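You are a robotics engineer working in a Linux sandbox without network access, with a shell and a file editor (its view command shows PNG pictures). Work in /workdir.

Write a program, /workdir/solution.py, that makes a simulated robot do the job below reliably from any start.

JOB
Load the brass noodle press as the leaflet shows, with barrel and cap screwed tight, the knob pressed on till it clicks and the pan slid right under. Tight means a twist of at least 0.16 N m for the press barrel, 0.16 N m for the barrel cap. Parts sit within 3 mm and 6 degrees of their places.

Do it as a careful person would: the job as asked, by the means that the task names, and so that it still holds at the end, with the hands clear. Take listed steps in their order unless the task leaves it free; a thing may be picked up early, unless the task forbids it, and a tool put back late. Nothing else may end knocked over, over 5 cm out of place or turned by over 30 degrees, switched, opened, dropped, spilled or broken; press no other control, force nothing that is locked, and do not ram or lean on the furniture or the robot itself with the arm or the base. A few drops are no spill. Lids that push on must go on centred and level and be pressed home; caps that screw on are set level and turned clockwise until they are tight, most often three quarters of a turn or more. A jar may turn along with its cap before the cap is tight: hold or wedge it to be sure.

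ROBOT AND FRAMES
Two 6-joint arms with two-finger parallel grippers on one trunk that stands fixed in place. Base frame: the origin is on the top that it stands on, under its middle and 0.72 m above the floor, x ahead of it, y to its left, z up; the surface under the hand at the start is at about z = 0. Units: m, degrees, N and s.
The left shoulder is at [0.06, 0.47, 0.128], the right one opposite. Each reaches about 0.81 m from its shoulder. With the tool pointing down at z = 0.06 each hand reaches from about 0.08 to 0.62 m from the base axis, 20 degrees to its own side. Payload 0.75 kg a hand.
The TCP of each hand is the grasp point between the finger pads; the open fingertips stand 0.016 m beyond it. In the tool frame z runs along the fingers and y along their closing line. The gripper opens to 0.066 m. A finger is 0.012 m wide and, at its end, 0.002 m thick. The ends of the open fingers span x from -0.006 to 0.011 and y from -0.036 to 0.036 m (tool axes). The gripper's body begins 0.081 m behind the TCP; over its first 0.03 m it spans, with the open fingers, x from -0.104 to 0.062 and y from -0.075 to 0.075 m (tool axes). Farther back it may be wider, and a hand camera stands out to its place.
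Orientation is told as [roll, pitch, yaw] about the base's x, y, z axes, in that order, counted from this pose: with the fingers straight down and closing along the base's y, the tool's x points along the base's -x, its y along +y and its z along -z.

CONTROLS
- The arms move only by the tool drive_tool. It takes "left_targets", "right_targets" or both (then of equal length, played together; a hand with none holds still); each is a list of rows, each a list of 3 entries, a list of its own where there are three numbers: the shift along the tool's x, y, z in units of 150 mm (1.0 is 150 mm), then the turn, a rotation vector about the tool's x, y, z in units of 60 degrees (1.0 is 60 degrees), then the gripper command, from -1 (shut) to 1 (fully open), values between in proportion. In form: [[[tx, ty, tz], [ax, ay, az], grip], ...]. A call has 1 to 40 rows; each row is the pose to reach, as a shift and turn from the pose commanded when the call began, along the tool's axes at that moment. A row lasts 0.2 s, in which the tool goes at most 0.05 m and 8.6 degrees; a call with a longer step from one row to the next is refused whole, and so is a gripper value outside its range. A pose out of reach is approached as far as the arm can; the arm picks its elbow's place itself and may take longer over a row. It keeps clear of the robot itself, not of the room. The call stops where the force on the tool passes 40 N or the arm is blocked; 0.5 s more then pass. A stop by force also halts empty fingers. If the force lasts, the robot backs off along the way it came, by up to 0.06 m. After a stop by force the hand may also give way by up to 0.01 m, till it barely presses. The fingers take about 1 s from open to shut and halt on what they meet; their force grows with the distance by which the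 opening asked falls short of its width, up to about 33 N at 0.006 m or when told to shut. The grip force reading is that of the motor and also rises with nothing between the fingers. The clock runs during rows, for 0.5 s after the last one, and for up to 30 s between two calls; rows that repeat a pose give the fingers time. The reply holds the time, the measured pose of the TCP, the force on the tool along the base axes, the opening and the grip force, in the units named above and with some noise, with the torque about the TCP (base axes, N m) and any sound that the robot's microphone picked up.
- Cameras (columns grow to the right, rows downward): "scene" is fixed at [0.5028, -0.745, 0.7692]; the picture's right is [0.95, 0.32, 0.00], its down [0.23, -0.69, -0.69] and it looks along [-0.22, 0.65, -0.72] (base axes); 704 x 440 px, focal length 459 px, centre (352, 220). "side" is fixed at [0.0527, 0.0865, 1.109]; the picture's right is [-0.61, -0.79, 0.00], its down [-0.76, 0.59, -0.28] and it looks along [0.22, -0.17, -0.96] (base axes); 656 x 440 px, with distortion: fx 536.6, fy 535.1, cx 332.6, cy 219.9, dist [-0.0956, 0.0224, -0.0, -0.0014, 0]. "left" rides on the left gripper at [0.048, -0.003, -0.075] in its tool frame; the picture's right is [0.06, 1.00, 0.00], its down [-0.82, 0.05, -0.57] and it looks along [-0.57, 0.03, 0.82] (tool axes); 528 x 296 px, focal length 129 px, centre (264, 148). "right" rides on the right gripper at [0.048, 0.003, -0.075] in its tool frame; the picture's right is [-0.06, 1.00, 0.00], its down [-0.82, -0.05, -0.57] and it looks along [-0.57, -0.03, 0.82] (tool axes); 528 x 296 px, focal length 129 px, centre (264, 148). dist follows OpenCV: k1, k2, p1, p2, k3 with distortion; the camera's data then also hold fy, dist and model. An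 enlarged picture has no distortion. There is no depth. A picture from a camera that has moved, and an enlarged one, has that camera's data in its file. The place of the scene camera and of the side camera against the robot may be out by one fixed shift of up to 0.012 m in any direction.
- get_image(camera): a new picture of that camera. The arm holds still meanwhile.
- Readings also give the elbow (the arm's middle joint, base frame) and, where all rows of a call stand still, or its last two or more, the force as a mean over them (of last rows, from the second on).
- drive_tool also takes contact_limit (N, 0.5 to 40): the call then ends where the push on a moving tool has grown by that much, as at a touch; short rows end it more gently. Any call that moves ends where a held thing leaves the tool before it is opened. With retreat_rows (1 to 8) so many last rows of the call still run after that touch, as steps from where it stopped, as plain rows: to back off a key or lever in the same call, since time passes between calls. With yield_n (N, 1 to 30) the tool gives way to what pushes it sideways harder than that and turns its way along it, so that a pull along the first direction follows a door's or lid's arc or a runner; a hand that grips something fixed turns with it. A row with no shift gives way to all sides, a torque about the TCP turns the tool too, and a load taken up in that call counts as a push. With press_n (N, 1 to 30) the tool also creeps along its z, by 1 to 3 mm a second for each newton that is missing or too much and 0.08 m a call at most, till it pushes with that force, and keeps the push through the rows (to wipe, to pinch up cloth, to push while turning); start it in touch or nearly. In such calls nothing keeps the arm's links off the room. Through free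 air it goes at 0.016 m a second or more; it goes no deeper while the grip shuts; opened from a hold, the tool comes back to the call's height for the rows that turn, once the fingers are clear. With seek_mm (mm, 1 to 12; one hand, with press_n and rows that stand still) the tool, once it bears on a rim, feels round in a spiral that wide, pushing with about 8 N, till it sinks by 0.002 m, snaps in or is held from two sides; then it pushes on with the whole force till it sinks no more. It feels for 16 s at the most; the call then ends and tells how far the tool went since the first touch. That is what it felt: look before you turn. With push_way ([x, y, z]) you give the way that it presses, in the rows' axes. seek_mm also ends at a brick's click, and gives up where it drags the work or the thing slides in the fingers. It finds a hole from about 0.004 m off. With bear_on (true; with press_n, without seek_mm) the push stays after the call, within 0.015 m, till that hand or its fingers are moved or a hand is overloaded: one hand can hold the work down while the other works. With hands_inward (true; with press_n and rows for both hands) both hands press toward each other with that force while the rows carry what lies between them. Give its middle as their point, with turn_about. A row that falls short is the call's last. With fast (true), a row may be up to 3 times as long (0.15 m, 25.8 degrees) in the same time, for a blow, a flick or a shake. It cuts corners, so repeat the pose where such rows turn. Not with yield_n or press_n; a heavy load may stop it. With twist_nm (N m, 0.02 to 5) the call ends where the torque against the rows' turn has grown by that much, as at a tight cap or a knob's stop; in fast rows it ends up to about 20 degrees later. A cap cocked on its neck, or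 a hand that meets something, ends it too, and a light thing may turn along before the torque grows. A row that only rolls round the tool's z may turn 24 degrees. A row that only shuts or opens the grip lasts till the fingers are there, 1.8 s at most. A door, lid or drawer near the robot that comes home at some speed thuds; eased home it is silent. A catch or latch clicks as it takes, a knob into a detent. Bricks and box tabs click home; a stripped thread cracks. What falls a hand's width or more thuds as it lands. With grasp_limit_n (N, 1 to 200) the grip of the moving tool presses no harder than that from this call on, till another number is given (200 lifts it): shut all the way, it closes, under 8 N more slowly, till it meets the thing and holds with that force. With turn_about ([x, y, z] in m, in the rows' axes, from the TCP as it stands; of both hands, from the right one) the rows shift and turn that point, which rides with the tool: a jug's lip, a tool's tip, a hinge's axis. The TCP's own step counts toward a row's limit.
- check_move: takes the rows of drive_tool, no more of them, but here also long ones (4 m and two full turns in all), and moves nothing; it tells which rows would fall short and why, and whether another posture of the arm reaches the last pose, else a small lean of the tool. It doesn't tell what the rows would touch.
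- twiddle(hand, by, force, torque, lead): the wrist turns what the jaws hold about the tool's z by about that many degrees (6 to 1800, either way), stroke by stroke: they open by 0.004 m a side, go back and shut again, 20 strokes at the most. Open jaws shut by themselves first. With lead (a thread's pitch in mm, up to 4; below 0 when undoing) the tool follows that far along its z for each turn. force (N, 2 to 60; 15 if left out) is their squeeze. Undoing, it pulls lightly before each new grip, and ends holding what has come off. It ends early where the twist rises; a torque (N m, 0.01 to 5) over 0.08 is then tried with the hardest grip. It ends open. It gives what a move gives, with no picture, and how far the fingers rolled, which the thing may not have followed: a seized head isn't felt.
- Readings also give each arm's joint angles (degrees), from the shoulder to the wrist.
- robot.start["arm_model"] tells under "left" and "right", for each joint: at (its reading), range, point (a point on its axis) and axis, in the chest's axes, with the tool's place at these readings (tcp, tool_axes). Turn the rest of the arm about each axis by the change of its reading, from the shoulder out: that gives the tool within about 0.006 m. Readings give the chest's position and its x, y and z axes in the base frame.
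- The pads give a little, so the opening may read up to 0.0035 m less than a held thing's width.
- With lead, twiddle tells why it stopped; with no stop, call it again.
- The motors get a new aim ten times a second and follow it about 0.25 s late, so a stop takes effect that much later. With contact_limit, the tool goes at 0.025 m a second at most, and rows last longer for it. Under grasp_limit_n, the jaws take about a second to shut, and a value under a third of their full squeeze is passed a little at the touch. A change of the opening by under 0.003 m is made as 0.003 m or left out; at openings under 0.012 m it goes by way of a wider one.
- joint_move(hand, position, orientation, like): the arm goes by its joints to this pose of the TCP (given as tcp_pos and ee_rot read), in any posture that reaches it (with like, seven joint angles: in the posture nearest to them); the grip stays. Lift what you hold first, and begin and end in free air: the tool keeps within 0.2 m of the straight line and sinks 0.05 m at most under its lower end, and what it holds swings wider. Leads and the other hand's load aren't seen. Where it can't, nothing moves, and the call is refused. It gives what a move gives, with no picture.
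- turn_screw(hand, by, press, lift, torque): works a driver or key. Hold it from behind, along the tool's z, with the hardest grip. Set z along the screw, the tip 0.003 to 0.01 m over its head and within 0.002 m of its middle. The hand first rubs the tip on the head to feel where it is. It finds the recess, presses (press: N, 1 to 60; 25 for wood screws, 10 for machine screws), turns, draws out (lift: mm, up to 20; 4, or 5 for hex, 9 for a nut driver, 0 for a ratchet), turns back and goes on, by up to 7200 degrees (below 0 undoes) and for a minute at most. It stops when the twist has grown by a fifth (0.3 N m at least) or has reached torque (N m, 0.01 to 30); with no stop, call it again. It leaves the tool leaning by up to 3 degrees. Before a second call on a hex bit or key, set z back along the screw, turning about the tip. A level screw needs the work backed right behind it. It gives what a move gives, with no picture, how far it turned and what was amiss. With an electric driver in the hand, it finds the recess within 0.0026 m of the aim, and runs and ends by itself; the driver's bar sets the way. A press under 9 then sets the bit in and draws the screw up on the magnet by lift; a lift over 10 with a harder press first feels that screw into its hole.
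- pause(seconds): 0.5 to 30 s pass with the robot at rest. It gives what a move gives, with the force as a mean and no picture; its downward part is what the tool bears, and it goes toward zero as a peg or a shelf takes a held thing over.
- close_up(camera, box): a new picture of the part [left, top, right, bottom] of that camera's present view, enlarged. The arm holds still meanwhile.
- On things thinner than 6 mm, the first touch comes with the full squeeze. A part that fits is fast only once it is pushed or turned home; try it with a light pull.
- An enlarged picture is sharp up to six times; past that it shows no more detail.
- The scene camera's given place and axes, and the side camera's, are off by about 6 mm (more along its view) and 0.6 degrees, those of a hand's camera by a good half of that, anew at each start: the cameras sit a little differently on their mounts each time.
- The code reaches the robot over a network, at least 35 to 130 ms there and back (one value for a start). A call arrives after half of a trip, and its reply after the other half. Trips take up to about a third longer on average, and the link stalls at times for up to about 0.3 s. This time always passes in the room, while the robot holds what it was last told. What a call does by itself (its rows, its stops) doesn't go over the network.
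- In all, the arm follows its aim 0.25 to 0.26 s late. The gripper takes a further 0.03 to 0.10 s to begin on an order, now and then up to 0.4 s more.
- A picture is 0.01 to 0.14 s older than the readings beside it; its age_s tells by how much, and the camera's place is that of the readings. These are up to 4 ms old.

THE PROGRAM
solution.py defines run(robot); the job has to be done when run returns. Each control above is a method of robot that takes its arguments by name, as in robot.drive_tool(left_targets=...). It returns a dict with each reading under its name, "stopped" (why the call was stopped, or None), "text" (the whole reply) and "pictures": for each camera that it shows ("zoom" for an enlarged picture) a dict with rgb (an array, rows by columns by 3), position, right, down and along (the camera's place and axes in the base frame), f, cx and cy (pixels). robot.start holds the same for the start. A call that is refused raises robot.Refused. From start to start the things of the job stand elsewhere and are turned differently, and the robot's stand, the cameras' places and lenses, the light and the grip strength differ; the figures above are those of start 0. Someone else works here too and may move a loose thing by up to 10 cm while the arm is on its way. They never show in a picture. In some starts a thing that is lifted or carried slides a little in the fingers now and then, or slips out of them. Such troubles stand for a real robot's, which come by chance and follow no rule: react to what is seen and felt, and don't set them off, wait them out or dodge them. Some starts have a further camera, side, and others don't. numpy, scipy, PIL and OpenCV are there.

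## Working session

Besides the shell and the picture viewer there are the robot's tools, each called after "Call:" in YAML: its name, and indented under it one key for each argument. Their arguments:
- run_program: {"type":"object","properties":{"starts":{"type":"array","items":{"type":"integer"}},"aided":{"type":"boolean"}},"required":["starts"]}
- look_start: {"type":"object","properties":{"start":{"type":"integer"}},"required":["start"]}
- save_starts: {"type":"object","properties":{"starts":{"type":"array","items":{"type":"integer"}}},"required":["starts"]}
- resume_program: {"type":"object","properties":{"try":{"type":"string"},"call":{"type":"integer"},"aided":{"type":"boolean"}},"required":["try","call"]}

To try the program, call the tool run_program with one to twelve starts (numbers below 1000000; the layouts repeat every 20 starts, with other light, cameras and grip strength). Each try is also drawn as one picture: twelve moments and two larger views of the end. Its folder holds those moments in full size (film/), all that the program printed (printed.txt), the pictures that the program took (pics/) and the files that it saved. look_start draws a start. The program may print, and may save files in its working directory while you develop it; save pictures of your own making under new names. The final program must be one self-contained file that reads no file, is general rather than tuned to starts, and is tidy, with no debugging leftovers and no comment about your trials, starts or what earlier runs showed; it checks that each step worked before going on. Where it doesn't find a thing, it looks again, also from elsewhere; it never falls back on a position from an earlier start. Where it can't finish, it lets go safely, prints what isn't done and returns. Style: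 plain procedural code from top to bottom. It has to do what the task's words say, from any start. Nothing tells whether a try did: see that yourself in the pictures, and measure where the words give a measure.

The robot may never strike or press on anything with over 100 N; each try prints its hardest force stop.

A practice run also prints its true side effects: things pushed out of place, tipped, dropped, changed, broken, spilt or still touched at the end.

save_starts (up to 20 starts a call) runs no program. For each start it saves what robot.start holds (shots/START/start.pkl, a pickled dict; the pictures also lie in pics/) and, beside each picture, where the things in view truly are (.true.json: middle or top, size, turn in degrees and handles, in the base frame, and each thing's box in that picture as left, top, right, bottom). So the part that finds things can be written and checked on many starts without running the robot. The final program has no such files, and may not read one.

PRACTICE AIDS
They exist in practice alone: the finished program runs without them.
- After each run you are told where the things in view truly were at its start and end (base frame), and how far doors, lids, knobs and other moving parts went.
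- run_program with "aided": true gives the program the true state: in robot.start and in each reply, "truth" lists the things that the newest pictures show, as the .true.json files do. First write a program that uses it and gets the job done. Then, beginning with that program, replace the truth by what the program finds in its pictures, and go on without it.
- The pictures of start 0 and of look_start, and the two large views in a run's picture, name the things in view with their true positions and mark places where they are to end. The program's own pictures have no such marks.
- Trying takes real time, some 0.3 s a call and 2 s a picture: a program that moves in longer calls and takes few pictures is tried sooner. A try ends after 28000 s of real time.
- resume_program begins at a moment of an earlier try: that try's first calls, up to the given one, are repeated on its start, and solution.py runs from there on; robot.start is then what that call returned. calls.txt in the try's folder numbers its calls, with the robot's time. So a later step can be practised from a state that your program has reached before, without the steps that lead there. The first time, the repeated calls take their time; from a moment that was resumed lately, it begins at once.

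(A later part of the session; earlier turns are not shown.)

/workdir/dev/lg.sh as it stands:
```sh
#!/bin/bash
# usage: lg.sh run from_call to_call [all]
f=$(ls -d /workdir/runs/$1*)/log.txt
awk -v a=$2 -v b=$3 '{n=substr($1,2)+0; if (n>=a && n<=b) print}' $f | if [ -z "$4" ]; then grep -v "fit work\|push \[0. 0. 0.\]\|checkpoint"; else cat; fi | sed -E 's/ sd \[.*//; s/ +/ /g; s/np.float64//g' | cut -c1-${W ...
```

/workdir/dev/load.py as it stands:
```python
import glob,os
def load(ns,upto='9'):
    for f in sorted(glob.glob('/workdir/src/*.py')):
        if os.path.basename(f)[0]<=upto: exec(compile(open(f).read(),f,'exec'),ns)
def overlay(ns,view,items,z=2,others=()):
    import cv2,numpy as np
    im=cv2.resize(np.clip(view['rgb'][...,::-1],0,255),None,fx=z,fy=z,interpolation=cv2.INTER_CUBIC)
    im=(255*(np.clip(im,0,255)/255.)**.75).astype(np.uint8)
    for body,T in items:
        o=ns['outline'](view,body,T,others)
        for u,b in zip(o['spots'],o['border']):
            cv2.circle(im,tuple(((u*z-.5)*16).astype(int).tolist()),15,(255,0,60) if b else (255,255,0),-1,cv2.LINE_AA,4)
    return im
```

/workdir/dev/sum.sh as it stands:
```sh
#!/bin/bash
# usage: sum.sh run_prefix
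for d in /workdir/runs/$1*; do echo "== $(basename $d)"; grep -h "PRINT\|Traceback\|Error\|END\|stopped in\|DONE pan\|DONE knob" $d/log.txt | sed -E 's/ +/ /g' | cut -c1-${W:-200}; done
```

Call:
run_program:
  starts: [64,65,66,67,68,61]
  aided: true

```text
start 64: the program ran to its end; ended at 779 s after 837 calls; force stops 0; side effects: none; picture: runs/046_start64/film.png
truly, at the start (base frame, m): die cup middle [0.128, 0.111, 0.009], turned -25.0 degrees; pandan dough middle [0.195, 0.1, 0.023], turned 5.0 degrees; piston middle [0.514, -0.098, 0.044], turned 40.0 degrees; catch pan middle [0.251, -0.366, 0.02], turned -145.0 degrees; press barrel middle [0.386, 0.138, 0.026], turned -136.0 degrees; barrel cap middle [0.199, -0.111, 0.009], turned 91.0 degrees; push knob middle [0.265, -0.158, 0.016], turned 174.0 degrees; flat dough saucer middle [0.29, 0.25, 0.003], turned -90.0 degrees; leaflet middle [0.686, -0.034, 0.133], turned -92.0 degrees
truly, at the end (base frame, m): die cup middle [0.381, -0.05, 0.099], turned -8.0 degrees; pandan dough middle [0.38, -0.05, 0.116], turned -28.0 degrees; piston middle [0.38, -0.05, 0.182], turned 60.0 degrees; catch pan middle [0.351, -0.05, 0.034], turned -91.0 degrees; press barrel middle [0.38, -0.05, 0.13], turned 74.0 degrees; barrel cap middle [0.38, -0.05, 0.169], turned 56.0 degrees; push knob middle [0.38, -0.05, 0.23], turned -175.0 degrees; flat dough saucer middle [0.29, 0.25, 0.003], turned -90.0 degrees
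Setback: the barrel is not where it was.
Setback: the pan does not seem to be right under the press.
The press is loaded.

start 65: the program ran to its end; ended at 738 s after 770 calls; force stops 0; side effects: none; picture: runs/046_start65/film.png
truly, at the start (base frame, m): die cup middle [0.144, 0.06, 0.009], turned 175.0 degrees; pandan dough middle [0.186, 0.117, 0.023], turned -20.0 degrees; piston middle [0.43, -0.194, 0.044], turned 68.0 degrees; catch pan middle [0.392, -0.352, 0.02], turned 32.0 degrees; press barrel middle [0.411, 0.233, 0.026], turned -74.0 degrees; barrel cap middle [0.321, -0.197, 0.009], turned 7.0 degrees; push knob middle [0.081, -0.124, 0.016], turned -8.0 degrees; flat dough saucer middle [0.24, 0.3, 0.003], turned -90.0 degrees; leaflet middle [0.6, 0.001, 0.133], turned -88.0 degrees
truly, at the end (base frame, m): die cup middle [0.33, 0.0, 0.099], turned 158.0 degrees; pandan dough middle [0.331, -0.001, 0.116], turned -44.0 degrees; piston middle [0.33, 0.0, 0.182], turned 99.0 degrees; catch pan middle [0.302, 0.0, 0.034], turned -90.0 degrees; press barrel middle [0.33, 0.0, 0.13], turned 175.0 degrees; barrel cap middle [0.33, 0.0, 0.169], turned 20.0 degrees; push knob middle [0.33, 0.0, 0.23], turned -66.0 degrees; flat dough saucer middle [0.24, 0.3, 0.003], turned -90.0 degrees
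The press is loaded.

start 66: the program ran to its end; ended at 913 s after 826 calls; force stops 0; side effects: none; picture: runs/046_start66/film.png
truly, at the start (base frame, m): die cup middle [0.166, -0.054, 0.009], turned -27.0 degrees; pandan dough middle [0.324, 0.391, 0.023], turned 179.0 degrees; piston middle [0.39, 0.116, 0.044], turned 139.0 degrees; catch pan middle [0.367, -0.282, 0.02], turned -136.0 degrees; press barrel middle [0.434, 0.204, 0.026], turned -18.0 degrees; barrel cap middle [0.403, -0.126, 0.009], turned 92.0 degrees; push knob middle [0.098, -0.246, 0.016], turned 90.0 degrees; flat dough saucer middle [0.24, 0.3, 0.003], turned -90.0 degrees; leaflet middle [0.621, 0.03, 0.133], turned -83.0 degrees
truly, at the end (base frame, m): die cup middle [0.33, 0.001, 0.099], turned -36.0 degrees; pandan dough middle [0.33, 0.0, 0.116], turned 145.0 degrees; piston middle [0.39, 0.117, 0.044], turned 139.0 degrees; catch pan middle [0.367, -0.282, 0.02], turned -136.0 degrees; press barrel middle [0.33, 0.0, 0.13], turned -179.0 degrees; barrel cap middle [0.403, -0.126, 0.009], turned 92.0 degrees; push knob middle [0.098, -0.246, 0.016], turned 90.0 degrees; flat dough saucer middle [0.24, 0.3, 0.003], turned -90.0 degrees
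Setback: the piston is nowhere to be seen.
Setback: the piston is nowhere to be seen.
Setback: the piston is nowhere to be seen.
Setback: the piston is nowhere to be seen.
Setback: the piston is nowhere to be seen.
Setback: the piston is nowhere to be seen.
Setback: the piston is nowhere to be seen.
Stopping: the piston could not be fitted. Not fitted: piston, cap, knob, pan

start 67: the program ran to its end; ended at 874 s after 881 calls; force stops 0; side effects: none; picture: runs/046_start67/film.png
truly, at the start (base frame, m): die cup middle [0.148, -0.151, 0.009], turned -125.0 degrees; pandan dough middle [0.24, 0.078, 0.023], turned 64.0 degrees; piston middle [0.175, -0.064, 0.044], turned -32.0 degrees; catch pan middle [0.447, -0.434, 0.02], turned -23.0 degrees; press barrel middle [0.408, 0.14, 0.026], turned 132.0 degrees; barrel cap middle [0.258, -0.203, 0.009], turned -67.0 degrees; push knob middle [0.27, -0.327, 0.016], turned -129.0 degrees; flat dough saucer middle [0.24, 0.25, 0.003], turned -90.0 degrees; colander middle [0.62, 0.39, 0.063], turned -82.0 degrees
truly, at the end (base frame, m): die cup middle [0.33, -0.05, 0.099], turned -138.0 degrees; pandan dough middle [0.33, -0.05, 0.116], turned 24.0 degrees; piston middle [0.33, -0.05, 0.182], turned -49.0 degrees; catch pan middle [0.301, -0.051, 0.034], turned -91.0 degrees; press barrel middle [0.33, -0.05, 0.13], turned 144.0 degrees; barrel cap middle [0.33, -0.05, 0.169], turned -52.0 degrees; push knob middle [0.33, -0.05, 0.23], turned -97.0 degrees; flat dough saucer middle [0.24, 0.25, 0.003], turned -90.0 degrees
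Setback: the pan does not seem to be right under the press.
Setback: the pan does not seem to be right under the press.
The press is loaded.

start 68: the program ran to its end; ended at 705 s after 755 calls; force stops 0; side effects: none; picture: runs/046_start68/film.png
truly, at the start (base frame, m): die cup middle [0.063, 0.248, 0.009], turned 101.0 degrees; pandan dough middle [0.347, 0.215, 0.023], turned -84.0 degrees; piston middle [0.389, -0.18, 0.044], turned 87.0 degrees; catch pan middle [0.337, -0.306, 0.02], turned -25.0 degrees; press barrel middle [0.283, 0.259, 0.026], turned 92.0 degrees; barrel cap middle [0.122, -0.202, 0.009], turned -41.0 degrees; push knob middle [0.225, -0.369, 0.016], turned -4.0 degrees; leaflet middle [0.563, -0.106, 0.133], turned -98.0 degrees; flat dough saucer middle [0.19, 0.25, 0.003], turned -90.0 degrees; colander middle [0.57, 0.39, 0.063], turned -82.0 degrees
truly, at the end (base frame, m): die cup middle [0.28, -0.05, 0.099], turned -164.0 degrees; pandan dough middle [0.28, -0.051, 0.116], turned -127.0 degrees; piston middle [0.28, -0.05, 0.182], turned 112.0 degrees; catch pan middle [0.252, -0.049, 0.034], turned -90.0 degrees; press barrel middle [0.28, -0.05, 0.13], turned 30.0 degrees; barrel cap middle [0.28, -0.05, 0.169], turned -56.0 degrees; push knob middle [0.28, -0.05, 0.23], turned 133.0 degrees; flat dough saucer middle [0.19, 0.25, 0.003], turned -90.0 degrees; colander middle [0.57, 0.39, 0.063], turned -82.0 degrees
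The press is loaded.

start 61: the program ran to its end; ended at 899 s after 1030 calls; force stops 0; side effects: none; picture: runs/046_start61/film.png
truly, at the start (base frame, m): die cup middle [0.183, 0.201, 0.009], turned 157.0 degrees; pandan dough middle [0.039, -0.082, 0.023], turned -102.0 degrees; piston middle [0.124, 0.083, 0.044], turned 42.0 degrees; catch pan middle [0.332, -0.373, 0.02], turned 180.0 degrees; press barrel middle [0.311, 0.057, 0.026], turned 93.0 degrees; barrel cap middle [0.024, -0.2, 0.009], turned 178.0 degrees; push knob middle [0.14, -0.241, 0.016], turned 57.0 degrees; leaflet middle [0.479, -0.05, 0.133], turned -87.0 degrees; flat dough saucer middle [0.09, 0.25, 0.003], turned -90.0 degrees; colander middle [0.47, 0.39, 0.063], turned -82.0 degrees
truly, at the end (base frame, m): 
Setback: the die cup slipped out of the fingers.
Setback: the dough is not where it was.
Setback: the dough does not go into its place.
Setback: the dough does not go into its place.
Setback: the dough does not go into its place.
Setback: the dough does not go into its place.
Setback: the dough does not go into its place.
Setback: the dough does not go into its place.
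Stopping: the dough could not be fitted. Not fitted: dough, barrel, piston, cap, knob, pan
```

```bash
cd /workdir && dev/sum.sh 046; ls runs/046_start66 | head -50; ls runs/046_start61 | head -80
```

```text
== 046_start61
[76 102s] <drive_tool> stopped in row 6 (left hand): the held thing left the tool; the commanded pose is now the measured one STOPPED keys=[]
[76 102s] PRINT Setback: the die cup slipped out of the fingers.
[157 186s] PRINT Setback: the dough is not where it was.
[303 304s] PRINT Setback: the dough does not go into its place.
[446 419s] PRINT Setback: the dough does not go into its place.
[588 533s] PRINT Setback: the dough does not go into its place.
[729 648s] PRINT Setback: the dough does not go into its place.
[876 766s] PRINT Setback: the dough does not go into its place.
[1016 880s] PRINT Setback: the dough does not go into its place.
[1016 880s] PRINT Stopping: the dough could not be fitted. Not fitted: dough, barrel, piston, cap, knob, pan
[1030 899s] END cpu 123
== 046_start64
[158 175s] PRINT Setback: the barrel is not where it was.
[665 633s] DONE knob truth ([0.38, -0.05, 0.23], 0, -175.0)
[791 726s] PRINT Setback: the pan does not seem to be right under the press.
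[836 772s] DONE pan truth ([0.351, -0.05, 0.034], 0, -91.0)
[837 779s] PRINT The press is loaded.
[837 779s] END cpu 85
== 046_start65
[671 646s] DONE knob truth ([0.33, 0.0, 0.23], 0, -66.0)
[769 730s] DONE pan truth ([0.302, 0.0, 0.034], 0, -90.0)
[770 738s] PRINT The press is loaded.
[770 738s] END cpu 83
== 046_start66
[466 484s] PRINT Setback: the piston is nowhere to be seen.
[526 555s] PRINT Setback: the piston is nowhere to be seen.
[586 624s] PRINT Setback: the piston is nowhere to be seen.
[646 697s] PRINT Setback: the piston is nowhere to be seen.
[706 768s] PRINT Setback: the piston is nowhere to be seen.
[766 840s] PRINT Setback: the piston is nowhere to be seen.
[826 913s] PRINT Setback: the piston is nowhere to be seen.
[826 913s] PRINT Stopping: the piston could not be fitted. Not fitted: piston, cap, knob, pan
[826 913s] END cpu 185
== 046_start67
[689 675s] DONE knob truth ([0.33, -0.05, 0.23], 0, -97.0)
[791 767s] PRINT Setback: the pan does not seem to be right under the press.
[838 818s] PRINT Setback: the pan does not seem to be right under the press.
[880 866s] DONE pan truth ([0.301, -0.051, 0.034], 0, -91.0)
[881 874s] PRINT The press is loaded.
[881 874s] END cpu 96
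== 046_start68
[640 600s] DONE knob truth ([0.28, -0.05, 0.23], 0, 133.0)
[754 696s] DONE pan truth ([0.252, -0.049, 0.034], 0, -90.0)
[755 704s] PRINT The press is loaded.
[755 704s] END cpu 69
calls.txt
ck_barrel.pkl
ck_bearings.pkl
ck_die_cup.pkl
ck_dough.pkl
ck_survey.pkl
film
film.png
log.txt
ov_001_445_piston_32.jpg
ov_002_445_piston_32.jpg
ov_003_445_piston_32.jpg
ov_004_466_piston_26.jpg
ov_005_466_piston_26.jpg
ov_006_466_piston_26.jpg
ov_007_466_piston_40.jpg
ov_008_466_piston_40.jpg
ov_009_466_piston_40.jpg
ov_010_466_piston_00.jpg
ov_011_466_piston_00.jpg
ov_012_466_piston_05.jpg
ov_013_466_piston_05.jpg
ov_014_466_piston_05.jpg
ov_015_466_piston_00.jpg
ov_016_466_piston_00.jpg
ov_017_466_piston_29.jpg
ov_018_466_piston_29.jpg
ov_019_466_piston_29.jpg
ov_020_466_piston_39.jpg
ov_021_466_piston_39.jpg
ov_022_466_piston_39.jpg
ov_023_466_piston_00.jpg
ov_024_466_piston_00.jpg
ov_025_466_piston_32.jpg
ov_026_466_piston_32.jpg
ov_027_466_piston_32.jpg
ov_028_506_piston_00.jpg
ov_029_506_piston_00.jpg
ov_030_526_piston_39.jpg
ov_031_526_piston_39.jpg
ov_032_526_piston_39.jpg
ov_033_526_piston_26.jpg
ov_034_526_piston_26.jpg
ov_035_526_piston_26.jpg
ov_036_526_piston_00.jpg
ov_037_526_piston_00.jpg
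ov_038_526_piston_00.jpg
ov_039_526_piston_00.jpg
ov_040_526_piston_00.jpg
ov_041_526_piston_00.jpg
calls.txt
ck_bearings.pkl
ck_die_cup.pkl
ck_survey.pkl
film
film.png
log.txt
ov_001_54_piston_16.jpg
ov_002_54_piston_16.jpg
ov_003_54_piston_16.jpg
ov_004_54_piston_17.jpg
ov_005_54_piston_17.jpg
ov_006_54_piston_17.jpg
ov_007_54_piston_26.jpg
ov_008_54_piston_26.jpg
ov_009_54_piston_26.jpg
ov_010_54_piston_11.jpg
ov_011_54_piston_11.jpg
ov_012_54_piston_11.jpg
ov_013_54_piston_11.jpg
ov_014_54_piston_11.jpg
ov_015_54_piston_11.jpg
ov_016_56_die_cup_82.jpg
ov_017_58_die_cup_89.jpg
ov_018_63_die_cup_89.jpg
ov_019_68_die_cup_80.jpg
ov_020_75_work_80.jpg
ov_021_148_work_77.jpg
ov_022_148_work_77.jpg
ov_023_148_work_77.jpg
ov_024_153_die_cup_85.jpg
ov_025_153_die_cup_85.jpg
ov_026_153_die_cup_85.jpg
ov_027_153_die_cup_84.jpg
ov_028_153_die_cup_84.jpg
ov_029_153_die_cup_84.jpg
ov_030_155_dough_68.jpg
ov_031_157_dough_00.jpg
ov_032_283_work_86.jpg
ov_033_283_work_86.jpg
ov_034_283_work_86.jpg
ov_035_289_work_88.jpg
ov_036_289_work_88.jpg
ov_037_289_work_88.jpg
ov_038_301_work_60.jpg
ov_039_302_work_87.jpg
ov_040_302_work_87.jpg
ov_041_302_work_87.jpg
ov_042_431_work_83.jpg
ov_043_431_work_83.jpg
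ov_044_431_work_83.jpg
ov_045_437_work_88.jpg
ov_046_437_work_88.jpg
ov_047_437_work_88.jpg
ov_048_444_work_72.jpg
ov_049_445_work_87.jpg
ov_050_445_work_87.jpg
ov_051_445_work_87.jpg
ov_052_573_work_93.jpg
ov_053_573_work_93.jpg
ov_054_573_work_93.jpg
ov_055_579_work_89.jpg
ov_056_579_work_89.jpg
ov_057_579_work_89.jpg
ov_058_586_work_72.jpg
ov_059_587_work_91.jpg
ov_060_587_work_91.jpg
ov_061_587_work_91.jpg
ov_062_714_work_82.jpg
ov_063_714_work_82.jpg
ov_064_714_work_82.jpg
ov_065_720_work_87.jpg
ov_066_720_work_87.jpg
ov_067_720_work_87.jpg
ov_068_727_work_70.jpg
ov_069_728_work_86.jpg
ov_070_728_work_86.jpg
ov_071_728_work_86.jpg
ov_072_859_work_92.jpg
ov_073_859_work_92.jpg
```

View /workdir/runs/046_start61/film.png

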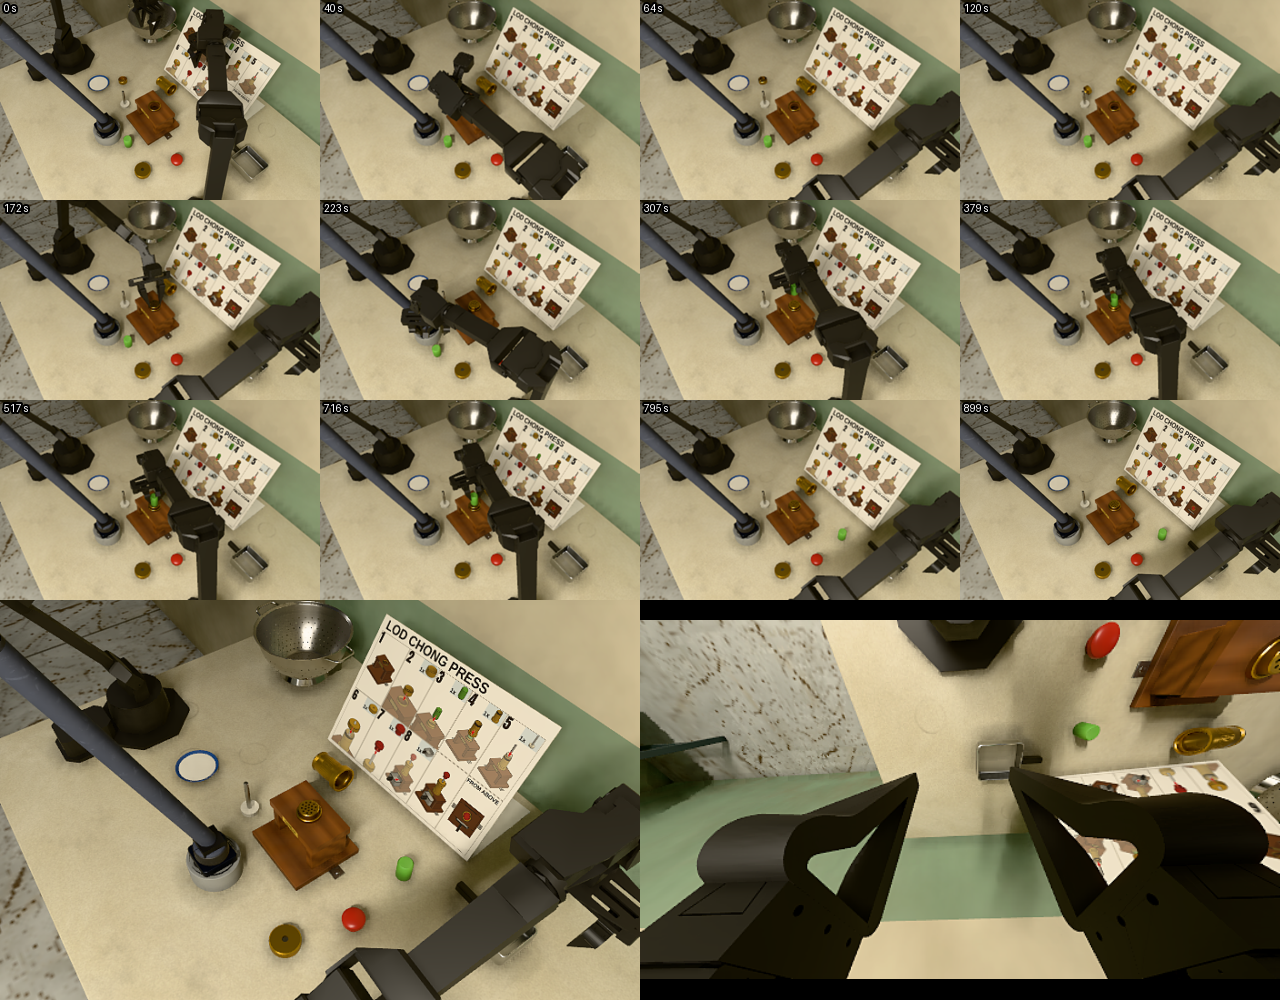

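```bash
cd /workdir && W=220 dev/lg.sh 046_start61 54 160 | head -120
```

```text
[54 64s] SURVEY {'leaflet': ([462.0, -54.0, 135.0], 29), 'colander': ([475.0, 385.0, 61.0], 0), 'barrel': ([315.0, 54.0, 25.0], 95), 'cap': ([28.0, -202.0, 9.0], 0), 'die cup': ([186.0, 199.0, 9.0], 0), 'knob': ([144.0, 
[54 64s] ===== die cup cpu 20
[54 64s] PLAN die cup left 13 7.499999999999999 None 1.1s
[56 84s] fit die cup 0.83 n98 moved [ 0.09 -0.49 -0.1 ] [-0.02 -0.01 -0.48]
[58 86s] fit die cup 0.90 n99 moved [ 0.3 -0.48 0.47] [-0.11 -0.06 -0.74]
[62 89s] creep [-1.52 1.38 13.91] -> [-0.2 -0.51 -0.55] rot [ 0.17 -0.32 0.44] in 4 elbow 132
[63 89s] fit die cup 0.90 n98 moved [0.02 0.11 0.24] [-0.08 0.18 -0.48]
[67 92s] creep [-0.27 -0.64 12.23] -> [ 0.24 0.03 -0.38] rot [ 0.2 -0.59 1.2 ] in 4 elbow 134
[68 92s] fit die cup 0.80 n99 moved [-0.09 0.36 -0.29] [ 0.07 0.19 -0.8 ]
[72 95s] creep [ 0.27 -0.31 7.92] -> [-0.07 0.04 0.62] rot [ 0.43 -0.75 1.88] in 4 elbow 134
[73 97s] GRASP die cup left opening 35.9 est [ 2.09 251.02 8.99] truth ([0.185, 0.202, 0.009], 0, 158.0) tilt 8
[76 102s] <drive_tool> stopped in row 6 (left hand): the held thing left the tool; the commanded pose is now the measured one STOPPED keys=[]
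[76 102s] RESYNC left [ -5.44 24.07 -40.62 0.59 16.47 -2.35] [ 0. 2.8 -0.7] at [191.72 76. 125.13] ['fit_part', 'put_in', 'fetch', 'carry', 'travel', 'follow', 'drive', 'drive']
[76 102s] PRINT Setback: the die cup slipped out of the fingers.
[101 128s] SURVEY {'die cup': ([172.0, 131.0, 19.0], 90)} stand [184.18 -52.02]
[101 128s] PLAN die cup left 18 45.0 None 0.9s
[103 135s] fit die cup 0.88 n201 moved [ 2.37 -0.49 -0.67] [ 0.05 -0.27 0.92]
[105 140s] fit die cup 0.91 n111 moved [-2.48 -0.12 0.57] [-0.02 0.1 -2.05]
[111 145s] creep [ 4.97 3.07 14.37] -> [ 0.52 -0.33 -0.18] rot [-0.89 1.17 2.39] in 6 elbow 105
[112 145s] fit die cup 0.94 n111 moved [0.21 0.22 0.18] [ 0. -0.08 0.06]
[118 149s] creep [ 0.32 -0.56 30.66] -> [ 0.21 0.45 -0.81] rot [-0.79 1.25 2.36] in 6 elbow 107
[119 149s] fit die cup 0.88 n112 moved [-0.13 0.33 0.7 ] [-0.01 -0.09 -0.21]
[123 152s] creep [0.33 0.18 6.47] -> [-0.51 0.51 -0.77] rot [-0.56 1.84 2.55] in 4 elbow 107
[124 154s] GRASP die cup left opening 36.7 est [-13.92 182.84 19.71] truth ([0.169, 0.133, 0.019], 90, 99.0) tilt 46
[133 166s] creep [ 0.57 -0.37 5.08] -> [-0.11 0.87 -1.14] rot [0.41 0.32 0.12] in 2 elbow 96
[145 173s] creep [-0.2 1.17 14.07] -> [-0.25 -0.73 2.45] rot [-0.68 0.31 -0.18] in 9 elbow 97
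[153 178s] fit die cup 0.85 n90 moved [-0.65 -0.28 -0.1 ] [-0.32 -0.29 0.02]
[153 178s] fit die cup 0.84 n88 moved [-0.39 1.52 -0.78] [ 0.6 -0.86 0.15]
[153 178s] INSPECT die cup True [-0.65 -0.28 89.9 ] 0.4 truth ([0.179, -0.05, 0.099], 180, -67.0)
[153 178s] DONE die cup truth ([0.179, -0.05, 0.099], 180, -67.0)
[153 178s] ===== dough cpu 30
[153 178s] PLAN dough left 13 7.499999999999999 None 1.3s
[155 185s] fit dough 0.69 n115 moved [ 0.92 -0.19 -0.43] [ 0.09 -0.05 0.81]
[157 186s] fit dough 0.00 n196 moved [-0.05 0.36 -0.06] [-0. -0. 0.36]
[157 186s] PRINT Setback: the dough is not where it was.
```

```bash
cd /workdir && cat dev/hooks.py dev/dbg.py; cat dev/lg.sh; ls runs/046_start61/pics | head -100
```

```text
# ================= development hooks (not part of the final program)
import traceback as _tb, os as _os, pickle as _pickle, sys as _sys, time as _time, copy as _copy
_sys.path.insert(0, '/workdir/dev')
from load import overlay as _overlay
np.set_printoptions(precision=2, suppress=True, linewidth=200)
_state = dict(calls=0, clock=0.0, n=0, truth={}, views=[])

class _Robot:
    def __init__(self, robot): self._r = robot; self.start = robot.start; self.Refused = robot.Refused; _note(robot.start)
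    def __getattr__(self, name):
        f = getattr(self._r, name)
        def g(**k):
            _state['calls'] += 1
            try: r = f(**k)
            except self.Refused as e:
                _state['calls'] -= 1; say('  REFUSED', name, str(k)[:300], [s.name for s in _tb.extract_stack(limit=9)]); raise
            _note(r)
            if r.get('stopped') or (name in ('drive_tool', 'joint_move') and _odd(r)):
                say('  <%s> %s' % (name, _short(r)))
            return r
        return g
def _odd(r):
    return [l for l in r['text'].split('\n') if l.strip() and not l.startswith(('left_', 'right_', 'chest', 'clock', 'truth', 'left joints allow', 'right joints allow', 'stops so far'))]
def _short(r):
    return ' | '.join(_odd(r))[:500] + (' STOPPED' if r.get('stopped') else '') + ' keys=%s' % [k for k in r if not k.startswith(('left', 'right', 'chest', 'clock', 'truth', 'text', 'pictures', 'stop'))]
def _note(r):
    _state['clock'] = r.get('clock', _state['clock'])
    for t in r.get('truth') or []: _state['truth'][t['name']] = t
def say(*a):
    with open('log.txt', 'a') as f: print('[%d %.0fs]' % (_state['calls'], _state['clock']), *a, file=f)
def snap(view, items, tag, others=()):
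    _state['n'] += 1
    im = _overlay(globals(), view, items, 2 if view['size'][0] < 600 else 1.5, others)
    cv2.imwrite('ov_%03d_%s.jpg' % (_state['n'], tag.replace(' ', '_')), im, [cv2.IMWRITE_JPEG_QUALITY, 88])
def slim(view):
    return dict(view, rgb=view['rgb'].astype(np.float16), maps={})
def checkpoint(world, tag):
    w = dict(world, robot=None, arms={h: dict(a, robot=None) for h, a in world['arms'].items()})
    start = {k: v for k, v in world['robot'].start.items()}
    _pickle.dump((w, _state['calls'], start), open('ck_%s.pkl' % tag.replace(' ', '_'), 'wb')); say('checkpoint', tag)
def restore(robot, path):
    w, _state['calls'], robot.start = _pickle.load(open(path, 'rb'))
    w['robot'] = robot; w['fitted'] = set(w['fitted'])
    for a in w['arms'].values(): a['robot'] = robot; a.setdefault('force', np.zeros(3))
    return w
_fit=fit
_tag=[None]
def fit(views,body,pose,spread,reach,others=(),pivot=None):
    f=_fit(views,body,pose,spread,reach,others,pivot)
    if _tag[0]:
        name=[n for n in SHAPES if SHAPES[n] is body]
        name=name[0] if name else 'work'
        m=np.zeros(3) if name in SHAPES else apply(inv(pose),pivot[:3,3]) if pivot is not None else RING
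        say(' fit',name,'%.2f n%d'%(f['score'],f['count']),'moved',(apply(f['pose'],m)-apply(pose,m))*1000,to_vector(f['pose']@inv(pose))[3:]/DEG,'sd',np.sqrt(np.diag(np.linalg.inv(f['known'])))*np.r_[[1000]*3,[1/DEG]*3])
        if _tag[0]>1:
            for v in views: snap(v,[(body,f['pose'])],name,others)
    return f
_steer=steer
def steer(arm,move,point):
    r=_steer(arm,move,point)
    if _tag[0] and _goal[0] is not None:
        g=_goal[0]; say('   steer',np.array(move)*1000,'->',(apply(true_tool(arm),point)-apply(g,point))*1000,'rot',to_vector(true_tool(arm)@inv(g))[3:]/DEG,'Fz %.0f'%r[arm['hand']+'_ft_force'][2])
    return r
_creep=creep; _goal=[None]
def creep(arm,goal,point,*a,**k):
    _goal[0]=goal if _verbose[0] else None; n=_state['calls']; m0=(apply(true_tool(arm),point)-apply(goal,point))*1000
    r=_creep(arm,goal,point,*a,**k)
    say('  creep',m0,'->',(apply(true_tool(arm),point)-apply(goal,point))*1000,'rot',to_vector(true_tool(arm)@inv(goal))[3:]/DEG,'in',_state['calls']-n,'elbow %.0f'%(true_joints(arm)[2]/DEG))
    return r
_verbose=[0]
_plan=plan
def plan(world,name,poses):
    t=_time.process_time(); arm,kind,rest=_plan(world,name,poses)
    say('PLAN',name,arm['hand'],kind,TILTS[kind%len(TILTS)]/DEG,None if rest is None else (rest[:3,3],lean_of(rest)/DEG),'%.1fs'%(_time.process_time()-t))
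    return arm,kind,rest
_drive=drive
def drive(arm,commands,**k):
    r=_drive(arm,commands,**k)
    if _verbose[0]>1 and arm['held']:
        P=inv(_world[0]['things']['stand'])@true_tool(arm)@arm['held'][1]
        say('   at',P[:3,3]*1000,to_vector(P)[3:]/DEG,r[arm['hand']+'_ft_force'])
    return r
_world=[None]

_gc=guess_command
def guess_command(arm):
    st=[s.name for s in _tb.extract_stack(limit=9)][:-1]
    if arm['command'] is not None and 'reset_command' not in st: say('  RESYNC',arm['hand'],(arm['command']-arm['read']-lead(arm,arm['read'],0))/DEG,arm['force'],'at',true_tool(arm)[:3,3]*1000,st)
    _gc(arm)
#!/bin/bash
# usage: lg.sh run from_call to_call [all]
f=$(ls -d /workdir/runs/$1*)/log.txt
awk -v a=$2 -v b=$3 '{n=substr($1,2)+0; if (n>=a && n<=b) print}' $f | if [ -z "$4" ]; then grep -v "fit work\|push \[0. 0. 0.\]\|checkpoint"; else cat; fi | sed -E 's/ sd \[.*//; s/ +/ /g; s/np.float64//g' | cut -c1-${W:-170}
000_left.json
000_left.png
000_right.json
000_right.png
000_scene.json
000_scene.png
000_side.json
000_side.png
006_zoom.json
006_zoom.png
007_zoom.json
007_zoom.png
008_zoom.json
008_zoom.png
010_zoom.json
010_zoom.png
013_zoom.json
013_zoom.png
015_zoom.json
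015_zoom.png
018_zoom.json
018_zoom.png
020_zoom.json
020_zoom.png
022_zoom.json
022_zoom.png
025_zoom.json
025_zoom.png
027_zoom.json
027_zoom.png
030_zoom.json
030_zoom.png
032_zoom.json
032_zoom.png
035_zoom.json
035_zoom.png
037_zoom.json
037_zoom.png
040_zoom.json
040_zoom.png
041_zoom.json
041_zoom.png
042_zoom.json
042_zoom.png
043_zoom.json
043_zoom.png
044_zoom.json
044_zoom.png
045_zoom.json
045_zoom.png
046_zoom.json
046_zoom.png
047_zoom.json
047_zoom.png
049_zoom.json
049_zoom.png
050_zoom.json
050_zoom.png
053_zoom.json
053_zoom.png
054_zoom.json
054_zoom.png
058_zoom.json
058_zoom.png
059_zoom.json
059_zoom.png
061_zoom.json
061_zoom.png
062_zoom.json
062_zoom.png
067_zoom.json
067_zoom.png
069_zoom.json
069_zoom.png
074_zoom.json
074_zoom.png
080_zoom.json
080_zoom.png
088_zoom.json
088_zoom.png
097_zoom.json
097_zoom.png
098_zoom.json
098_zoom.png
099_zoom.json
099_zoom.png
1003_zoom.json
1003_zoom.png
1004_zoom.json
1004_zoom.png
1005_zoom.json
1005_zoom.png
1007_zoom.json
1007_zoom.png
1008_zoom.json
1008_zoom.png
1009_zoom.json
1009_zoom.png
100_zoom.json
100_zoom.png
```

```bash
cd /workdir && cat dev/mont.py; ls runs/046_start61/pics | grep png | sort -n | awk -F_ '$1>=74 && $1<=175' | tr '\n' ' '; sed -n 70,160p runs/046_start61/calls.txt | cut -c1-120 | grep -n close_up
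```

```text
import sys,cv2,numpy as np,glob,os
def mont(ims,cols,out,w=None,labels=None):
    w=w or ims[0].shape[1]
    ims=[cv2.resize(i,(w,int(round(i.shape[0]*w/i.shape[1]))),interpolation=cv2.INTER_AREA if i.shape[1]>w else cv2.INTER_CUBIC) for i in ims]
    h=max(i.shape[0] for i in ims)
    ims=[np.pad(i,((0,h-i.shape[0]),(0,0),(0,0))) for i in ims]
    if labels:
        for i,l in zip(ims,labels):
            cv2.putText(i,l,(3,13),0,0.45,(0,0,0),3);cv2.putText(i,l,(3,13),0,0.45,(0,255,255),1)
    while len(ims)%cols: ims.append(ims[0]*0)
    cv2.imwrite(out,np.vstack([np.hstack(ims[i:i+cols]) for i in range(0,len(ims),cols)]))
if __name__=='__main__':
    cols,w=int(sys.argv[1]),int(sys.argv[2]); fs=sys.argv[3:]
    mont([cv2.imread(f) for f in fs],cols,'/workdir/dev/a.png',w,[os.path.basename(f)[:-4] for f in fs])
074_zoom.png 080_zoom.png 088_zoom.png 097_zoom.png 098_zoom.png 099_zoom.png 100_zoom.png 101_zoom.png 102_zoom.png 104_zoom.png 105_zoom.png 107_zoom.png 108_zoom.png 112_zoom.png 113_zoom.png 115_zoom.png 116_zoom.png 121_zoom.png 123_zoom.png 131_zoom.png 138_zoom.png 146_zoom.png 149_zoom.png 150_zoom.png 151_zoom.png 155_zoom.png 156_zoom.png 157_zoom.png 168_zoom.png 169_zoom.png 170_zoom.png 173_zoom.png 174_zoom.png 175_zoom.png 6:75 99.1 s close_up
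13:82 110.6 s close_up
14:83 110.7 s close_up
15:84 110.8 s close_up
16:85 110.8 s close_up
17:86 110.9 s close_up
18:87 111.0 s close_up
20:89 114.4 s close_up
21:90 114.5 s close_up
23:92 116.1 s close_up
24:93 116.2 s close_up
27:96 123.0 s close_up
28:97 123.0 s close_up
30:99 124.7 s close_up
31:100 124.7 s close_up
34:103 135.3 s close_up
36:105 139.8 s close_up
43:112 144.7 s close_up
50:119 149.3 s close_up
57:126 156.2 s close_up
59:128 162.7 s close_up
60:129 162.8 s close_up
61:130 163.1 s close_up
65:134 165.8 s close_up
66:135 165.9 s close_up
67:136 166.2 s close_up
77:146 173.5 s close_up
78:147 173.6 s close_up
79:148 173.8 s close_up
82:151 177.6 s close_up
83:152 177.8 s close_up
84:153 178.0 s close_up
86:155 184.8 s close_up
88:157 186.4 s close_up
```

```bash
cd /workdir/runs/046_start61/pics && python3 /workdir/dev/mont.py 4 400 061_zoom.png 074_zoom.png 080_zoom.png 088_zoom.png 121_zoom.png 123_zoom.png 131_zoom.png 138_zoom.png 146_zoom.png 149_zoom.png 150_zoom.png 151_zoom.png 155_zoom.png 156_zoom.png 173_zoom.png 174_zoom.png
```

```text
(no output)
```

View /workdir/dev/a.png

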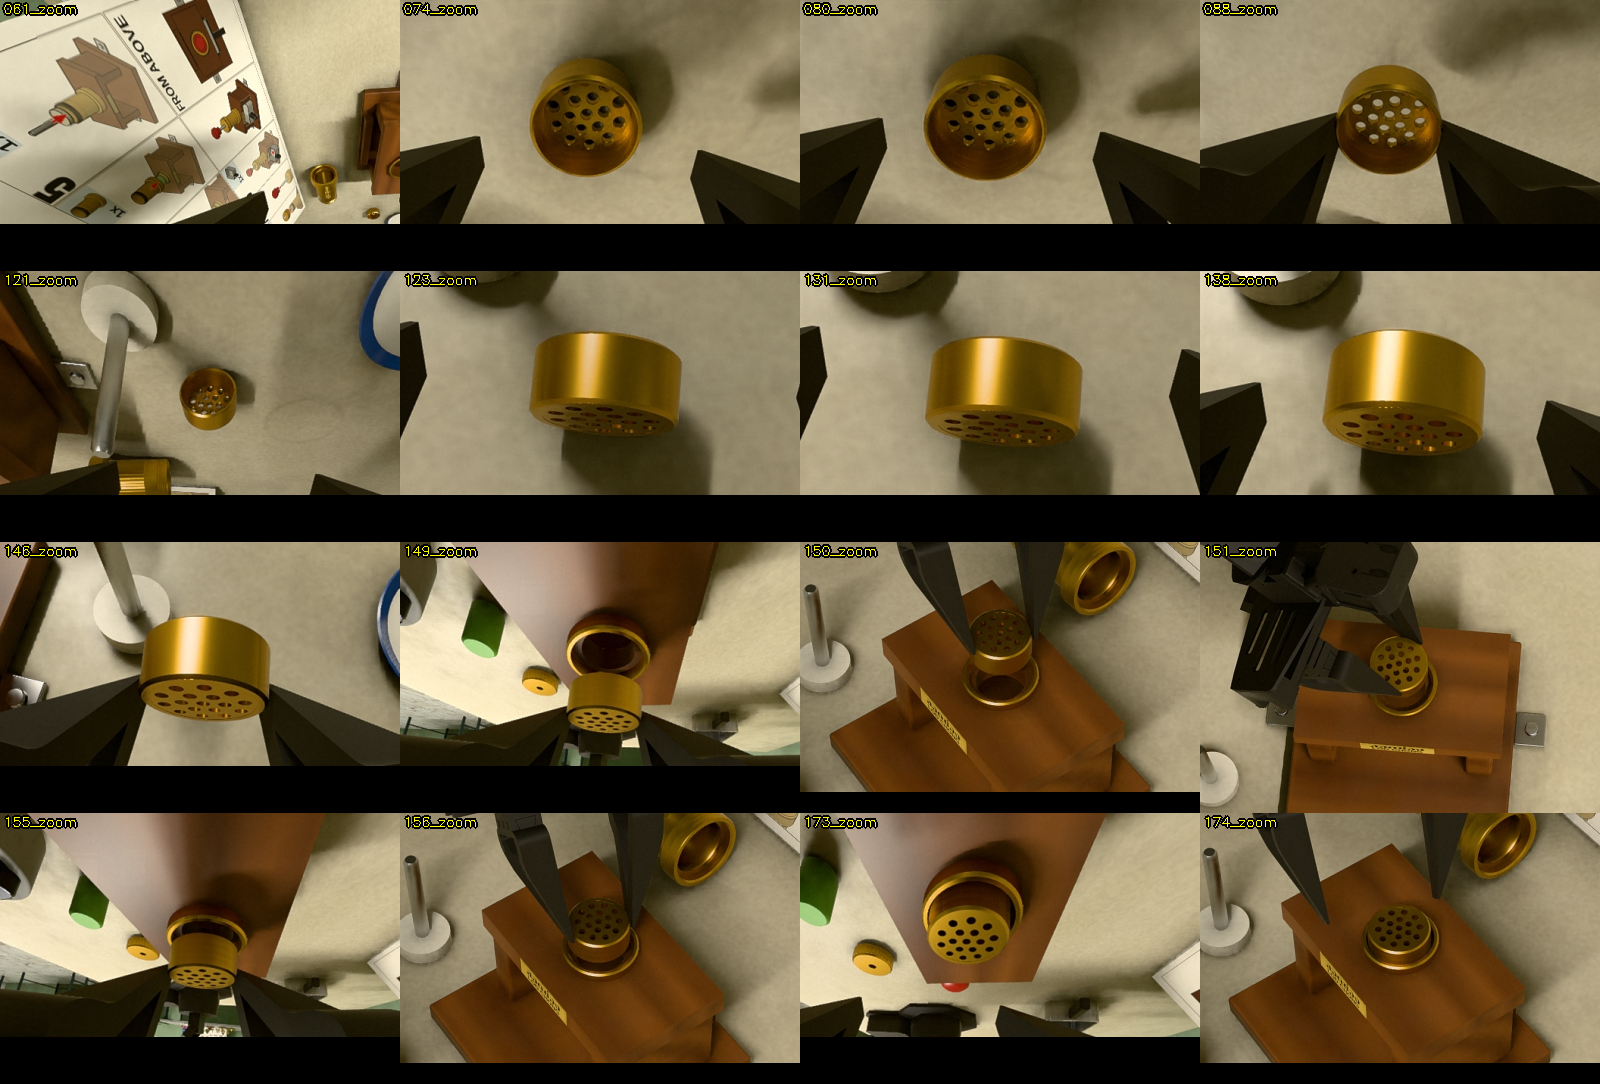

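```bash
cd /workdir && grep SURVEY runs/046_start66/log.txt | cut -c1-600; cd runs/046_start66/pics; ls | grep png | sort -n | awk -F_ '$1>=40 && $1<=110' | tr '\n' ' '; python3 /workdir/dev/mont.py 4 420 $(ls | grep png | sort -n | awk -F_ '$1>=40 && $1<=110' | head -24)
```

```text
[92 121s] SURVEY {'leaflet': ([612.0, 21.0, 135.0], 29), 'colander': ([635.0, 432.0, 62.0], 0), 'barrel': ([448.0, 200.0, 26.0], 95), 'cap': ([413.0, -129.0, 8.0], 0), 'die cup': ([177.0, -55.0, 9.0], 0), 'knob': ([106.0, -246.0, 15.0], 0), 'saucer': ([253.0, 298.0, 3.0], 0), 'dough': ([337.0, 388.0, 22.0], 0), 'pan': ([390.0, -301.0, 18.0], 0), 'piston': None} stand [341.68  -2.75]
[466 484s] SURVEY {'piston': None} stand [341.68  -2.75]
[526 555s] SURVEY {'piston': None} stand [341.68  -2.75]
[586 624s] SURVEY {'piston': None} stand [341.68  -2.75]
[646 697s] SURVEY {'piston': None} stand [341.68  -2.75]
[706 768s] SURVEY {'piston': None} stand [341.68  -2.75]
[766 840s] SURVEY {'piston': None} stand [341.68  -2.75]
[826 913s] SURVEY {'piston': None} stand [341.68  -2.75]
040_zoom.png 041_zoom.png 042_zoom.png 043_zoom.png 044_zoom.png 045_zoom.png 047_zoom.png 048_zoom.png 051_zoom.png 052_zoom.png 056_zoom.png 057_zoom.png 059_zoom.png 060_zoom.png 063_zoom.png 065_zoom.png 066_zoom.png 067_zoom.png 068_zoom.png 069_zoom.png 071_zoom.png 072_zoom.png 075_zoom.png 076_zoom.png 080_zoom.png 081_zoom.png 083_zoom.png 084_zoom.png 087_zoom.png 089_zoom.png 090_zoom.png 091_zoom.png 092_zoom.png 093_zoom.png 095_zoom.png 096_zoom.png 098_zoom.png 099_zoom.png 103_zoom.png 104_zoom.png 106_zoom.png 107_zoom.png 
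```

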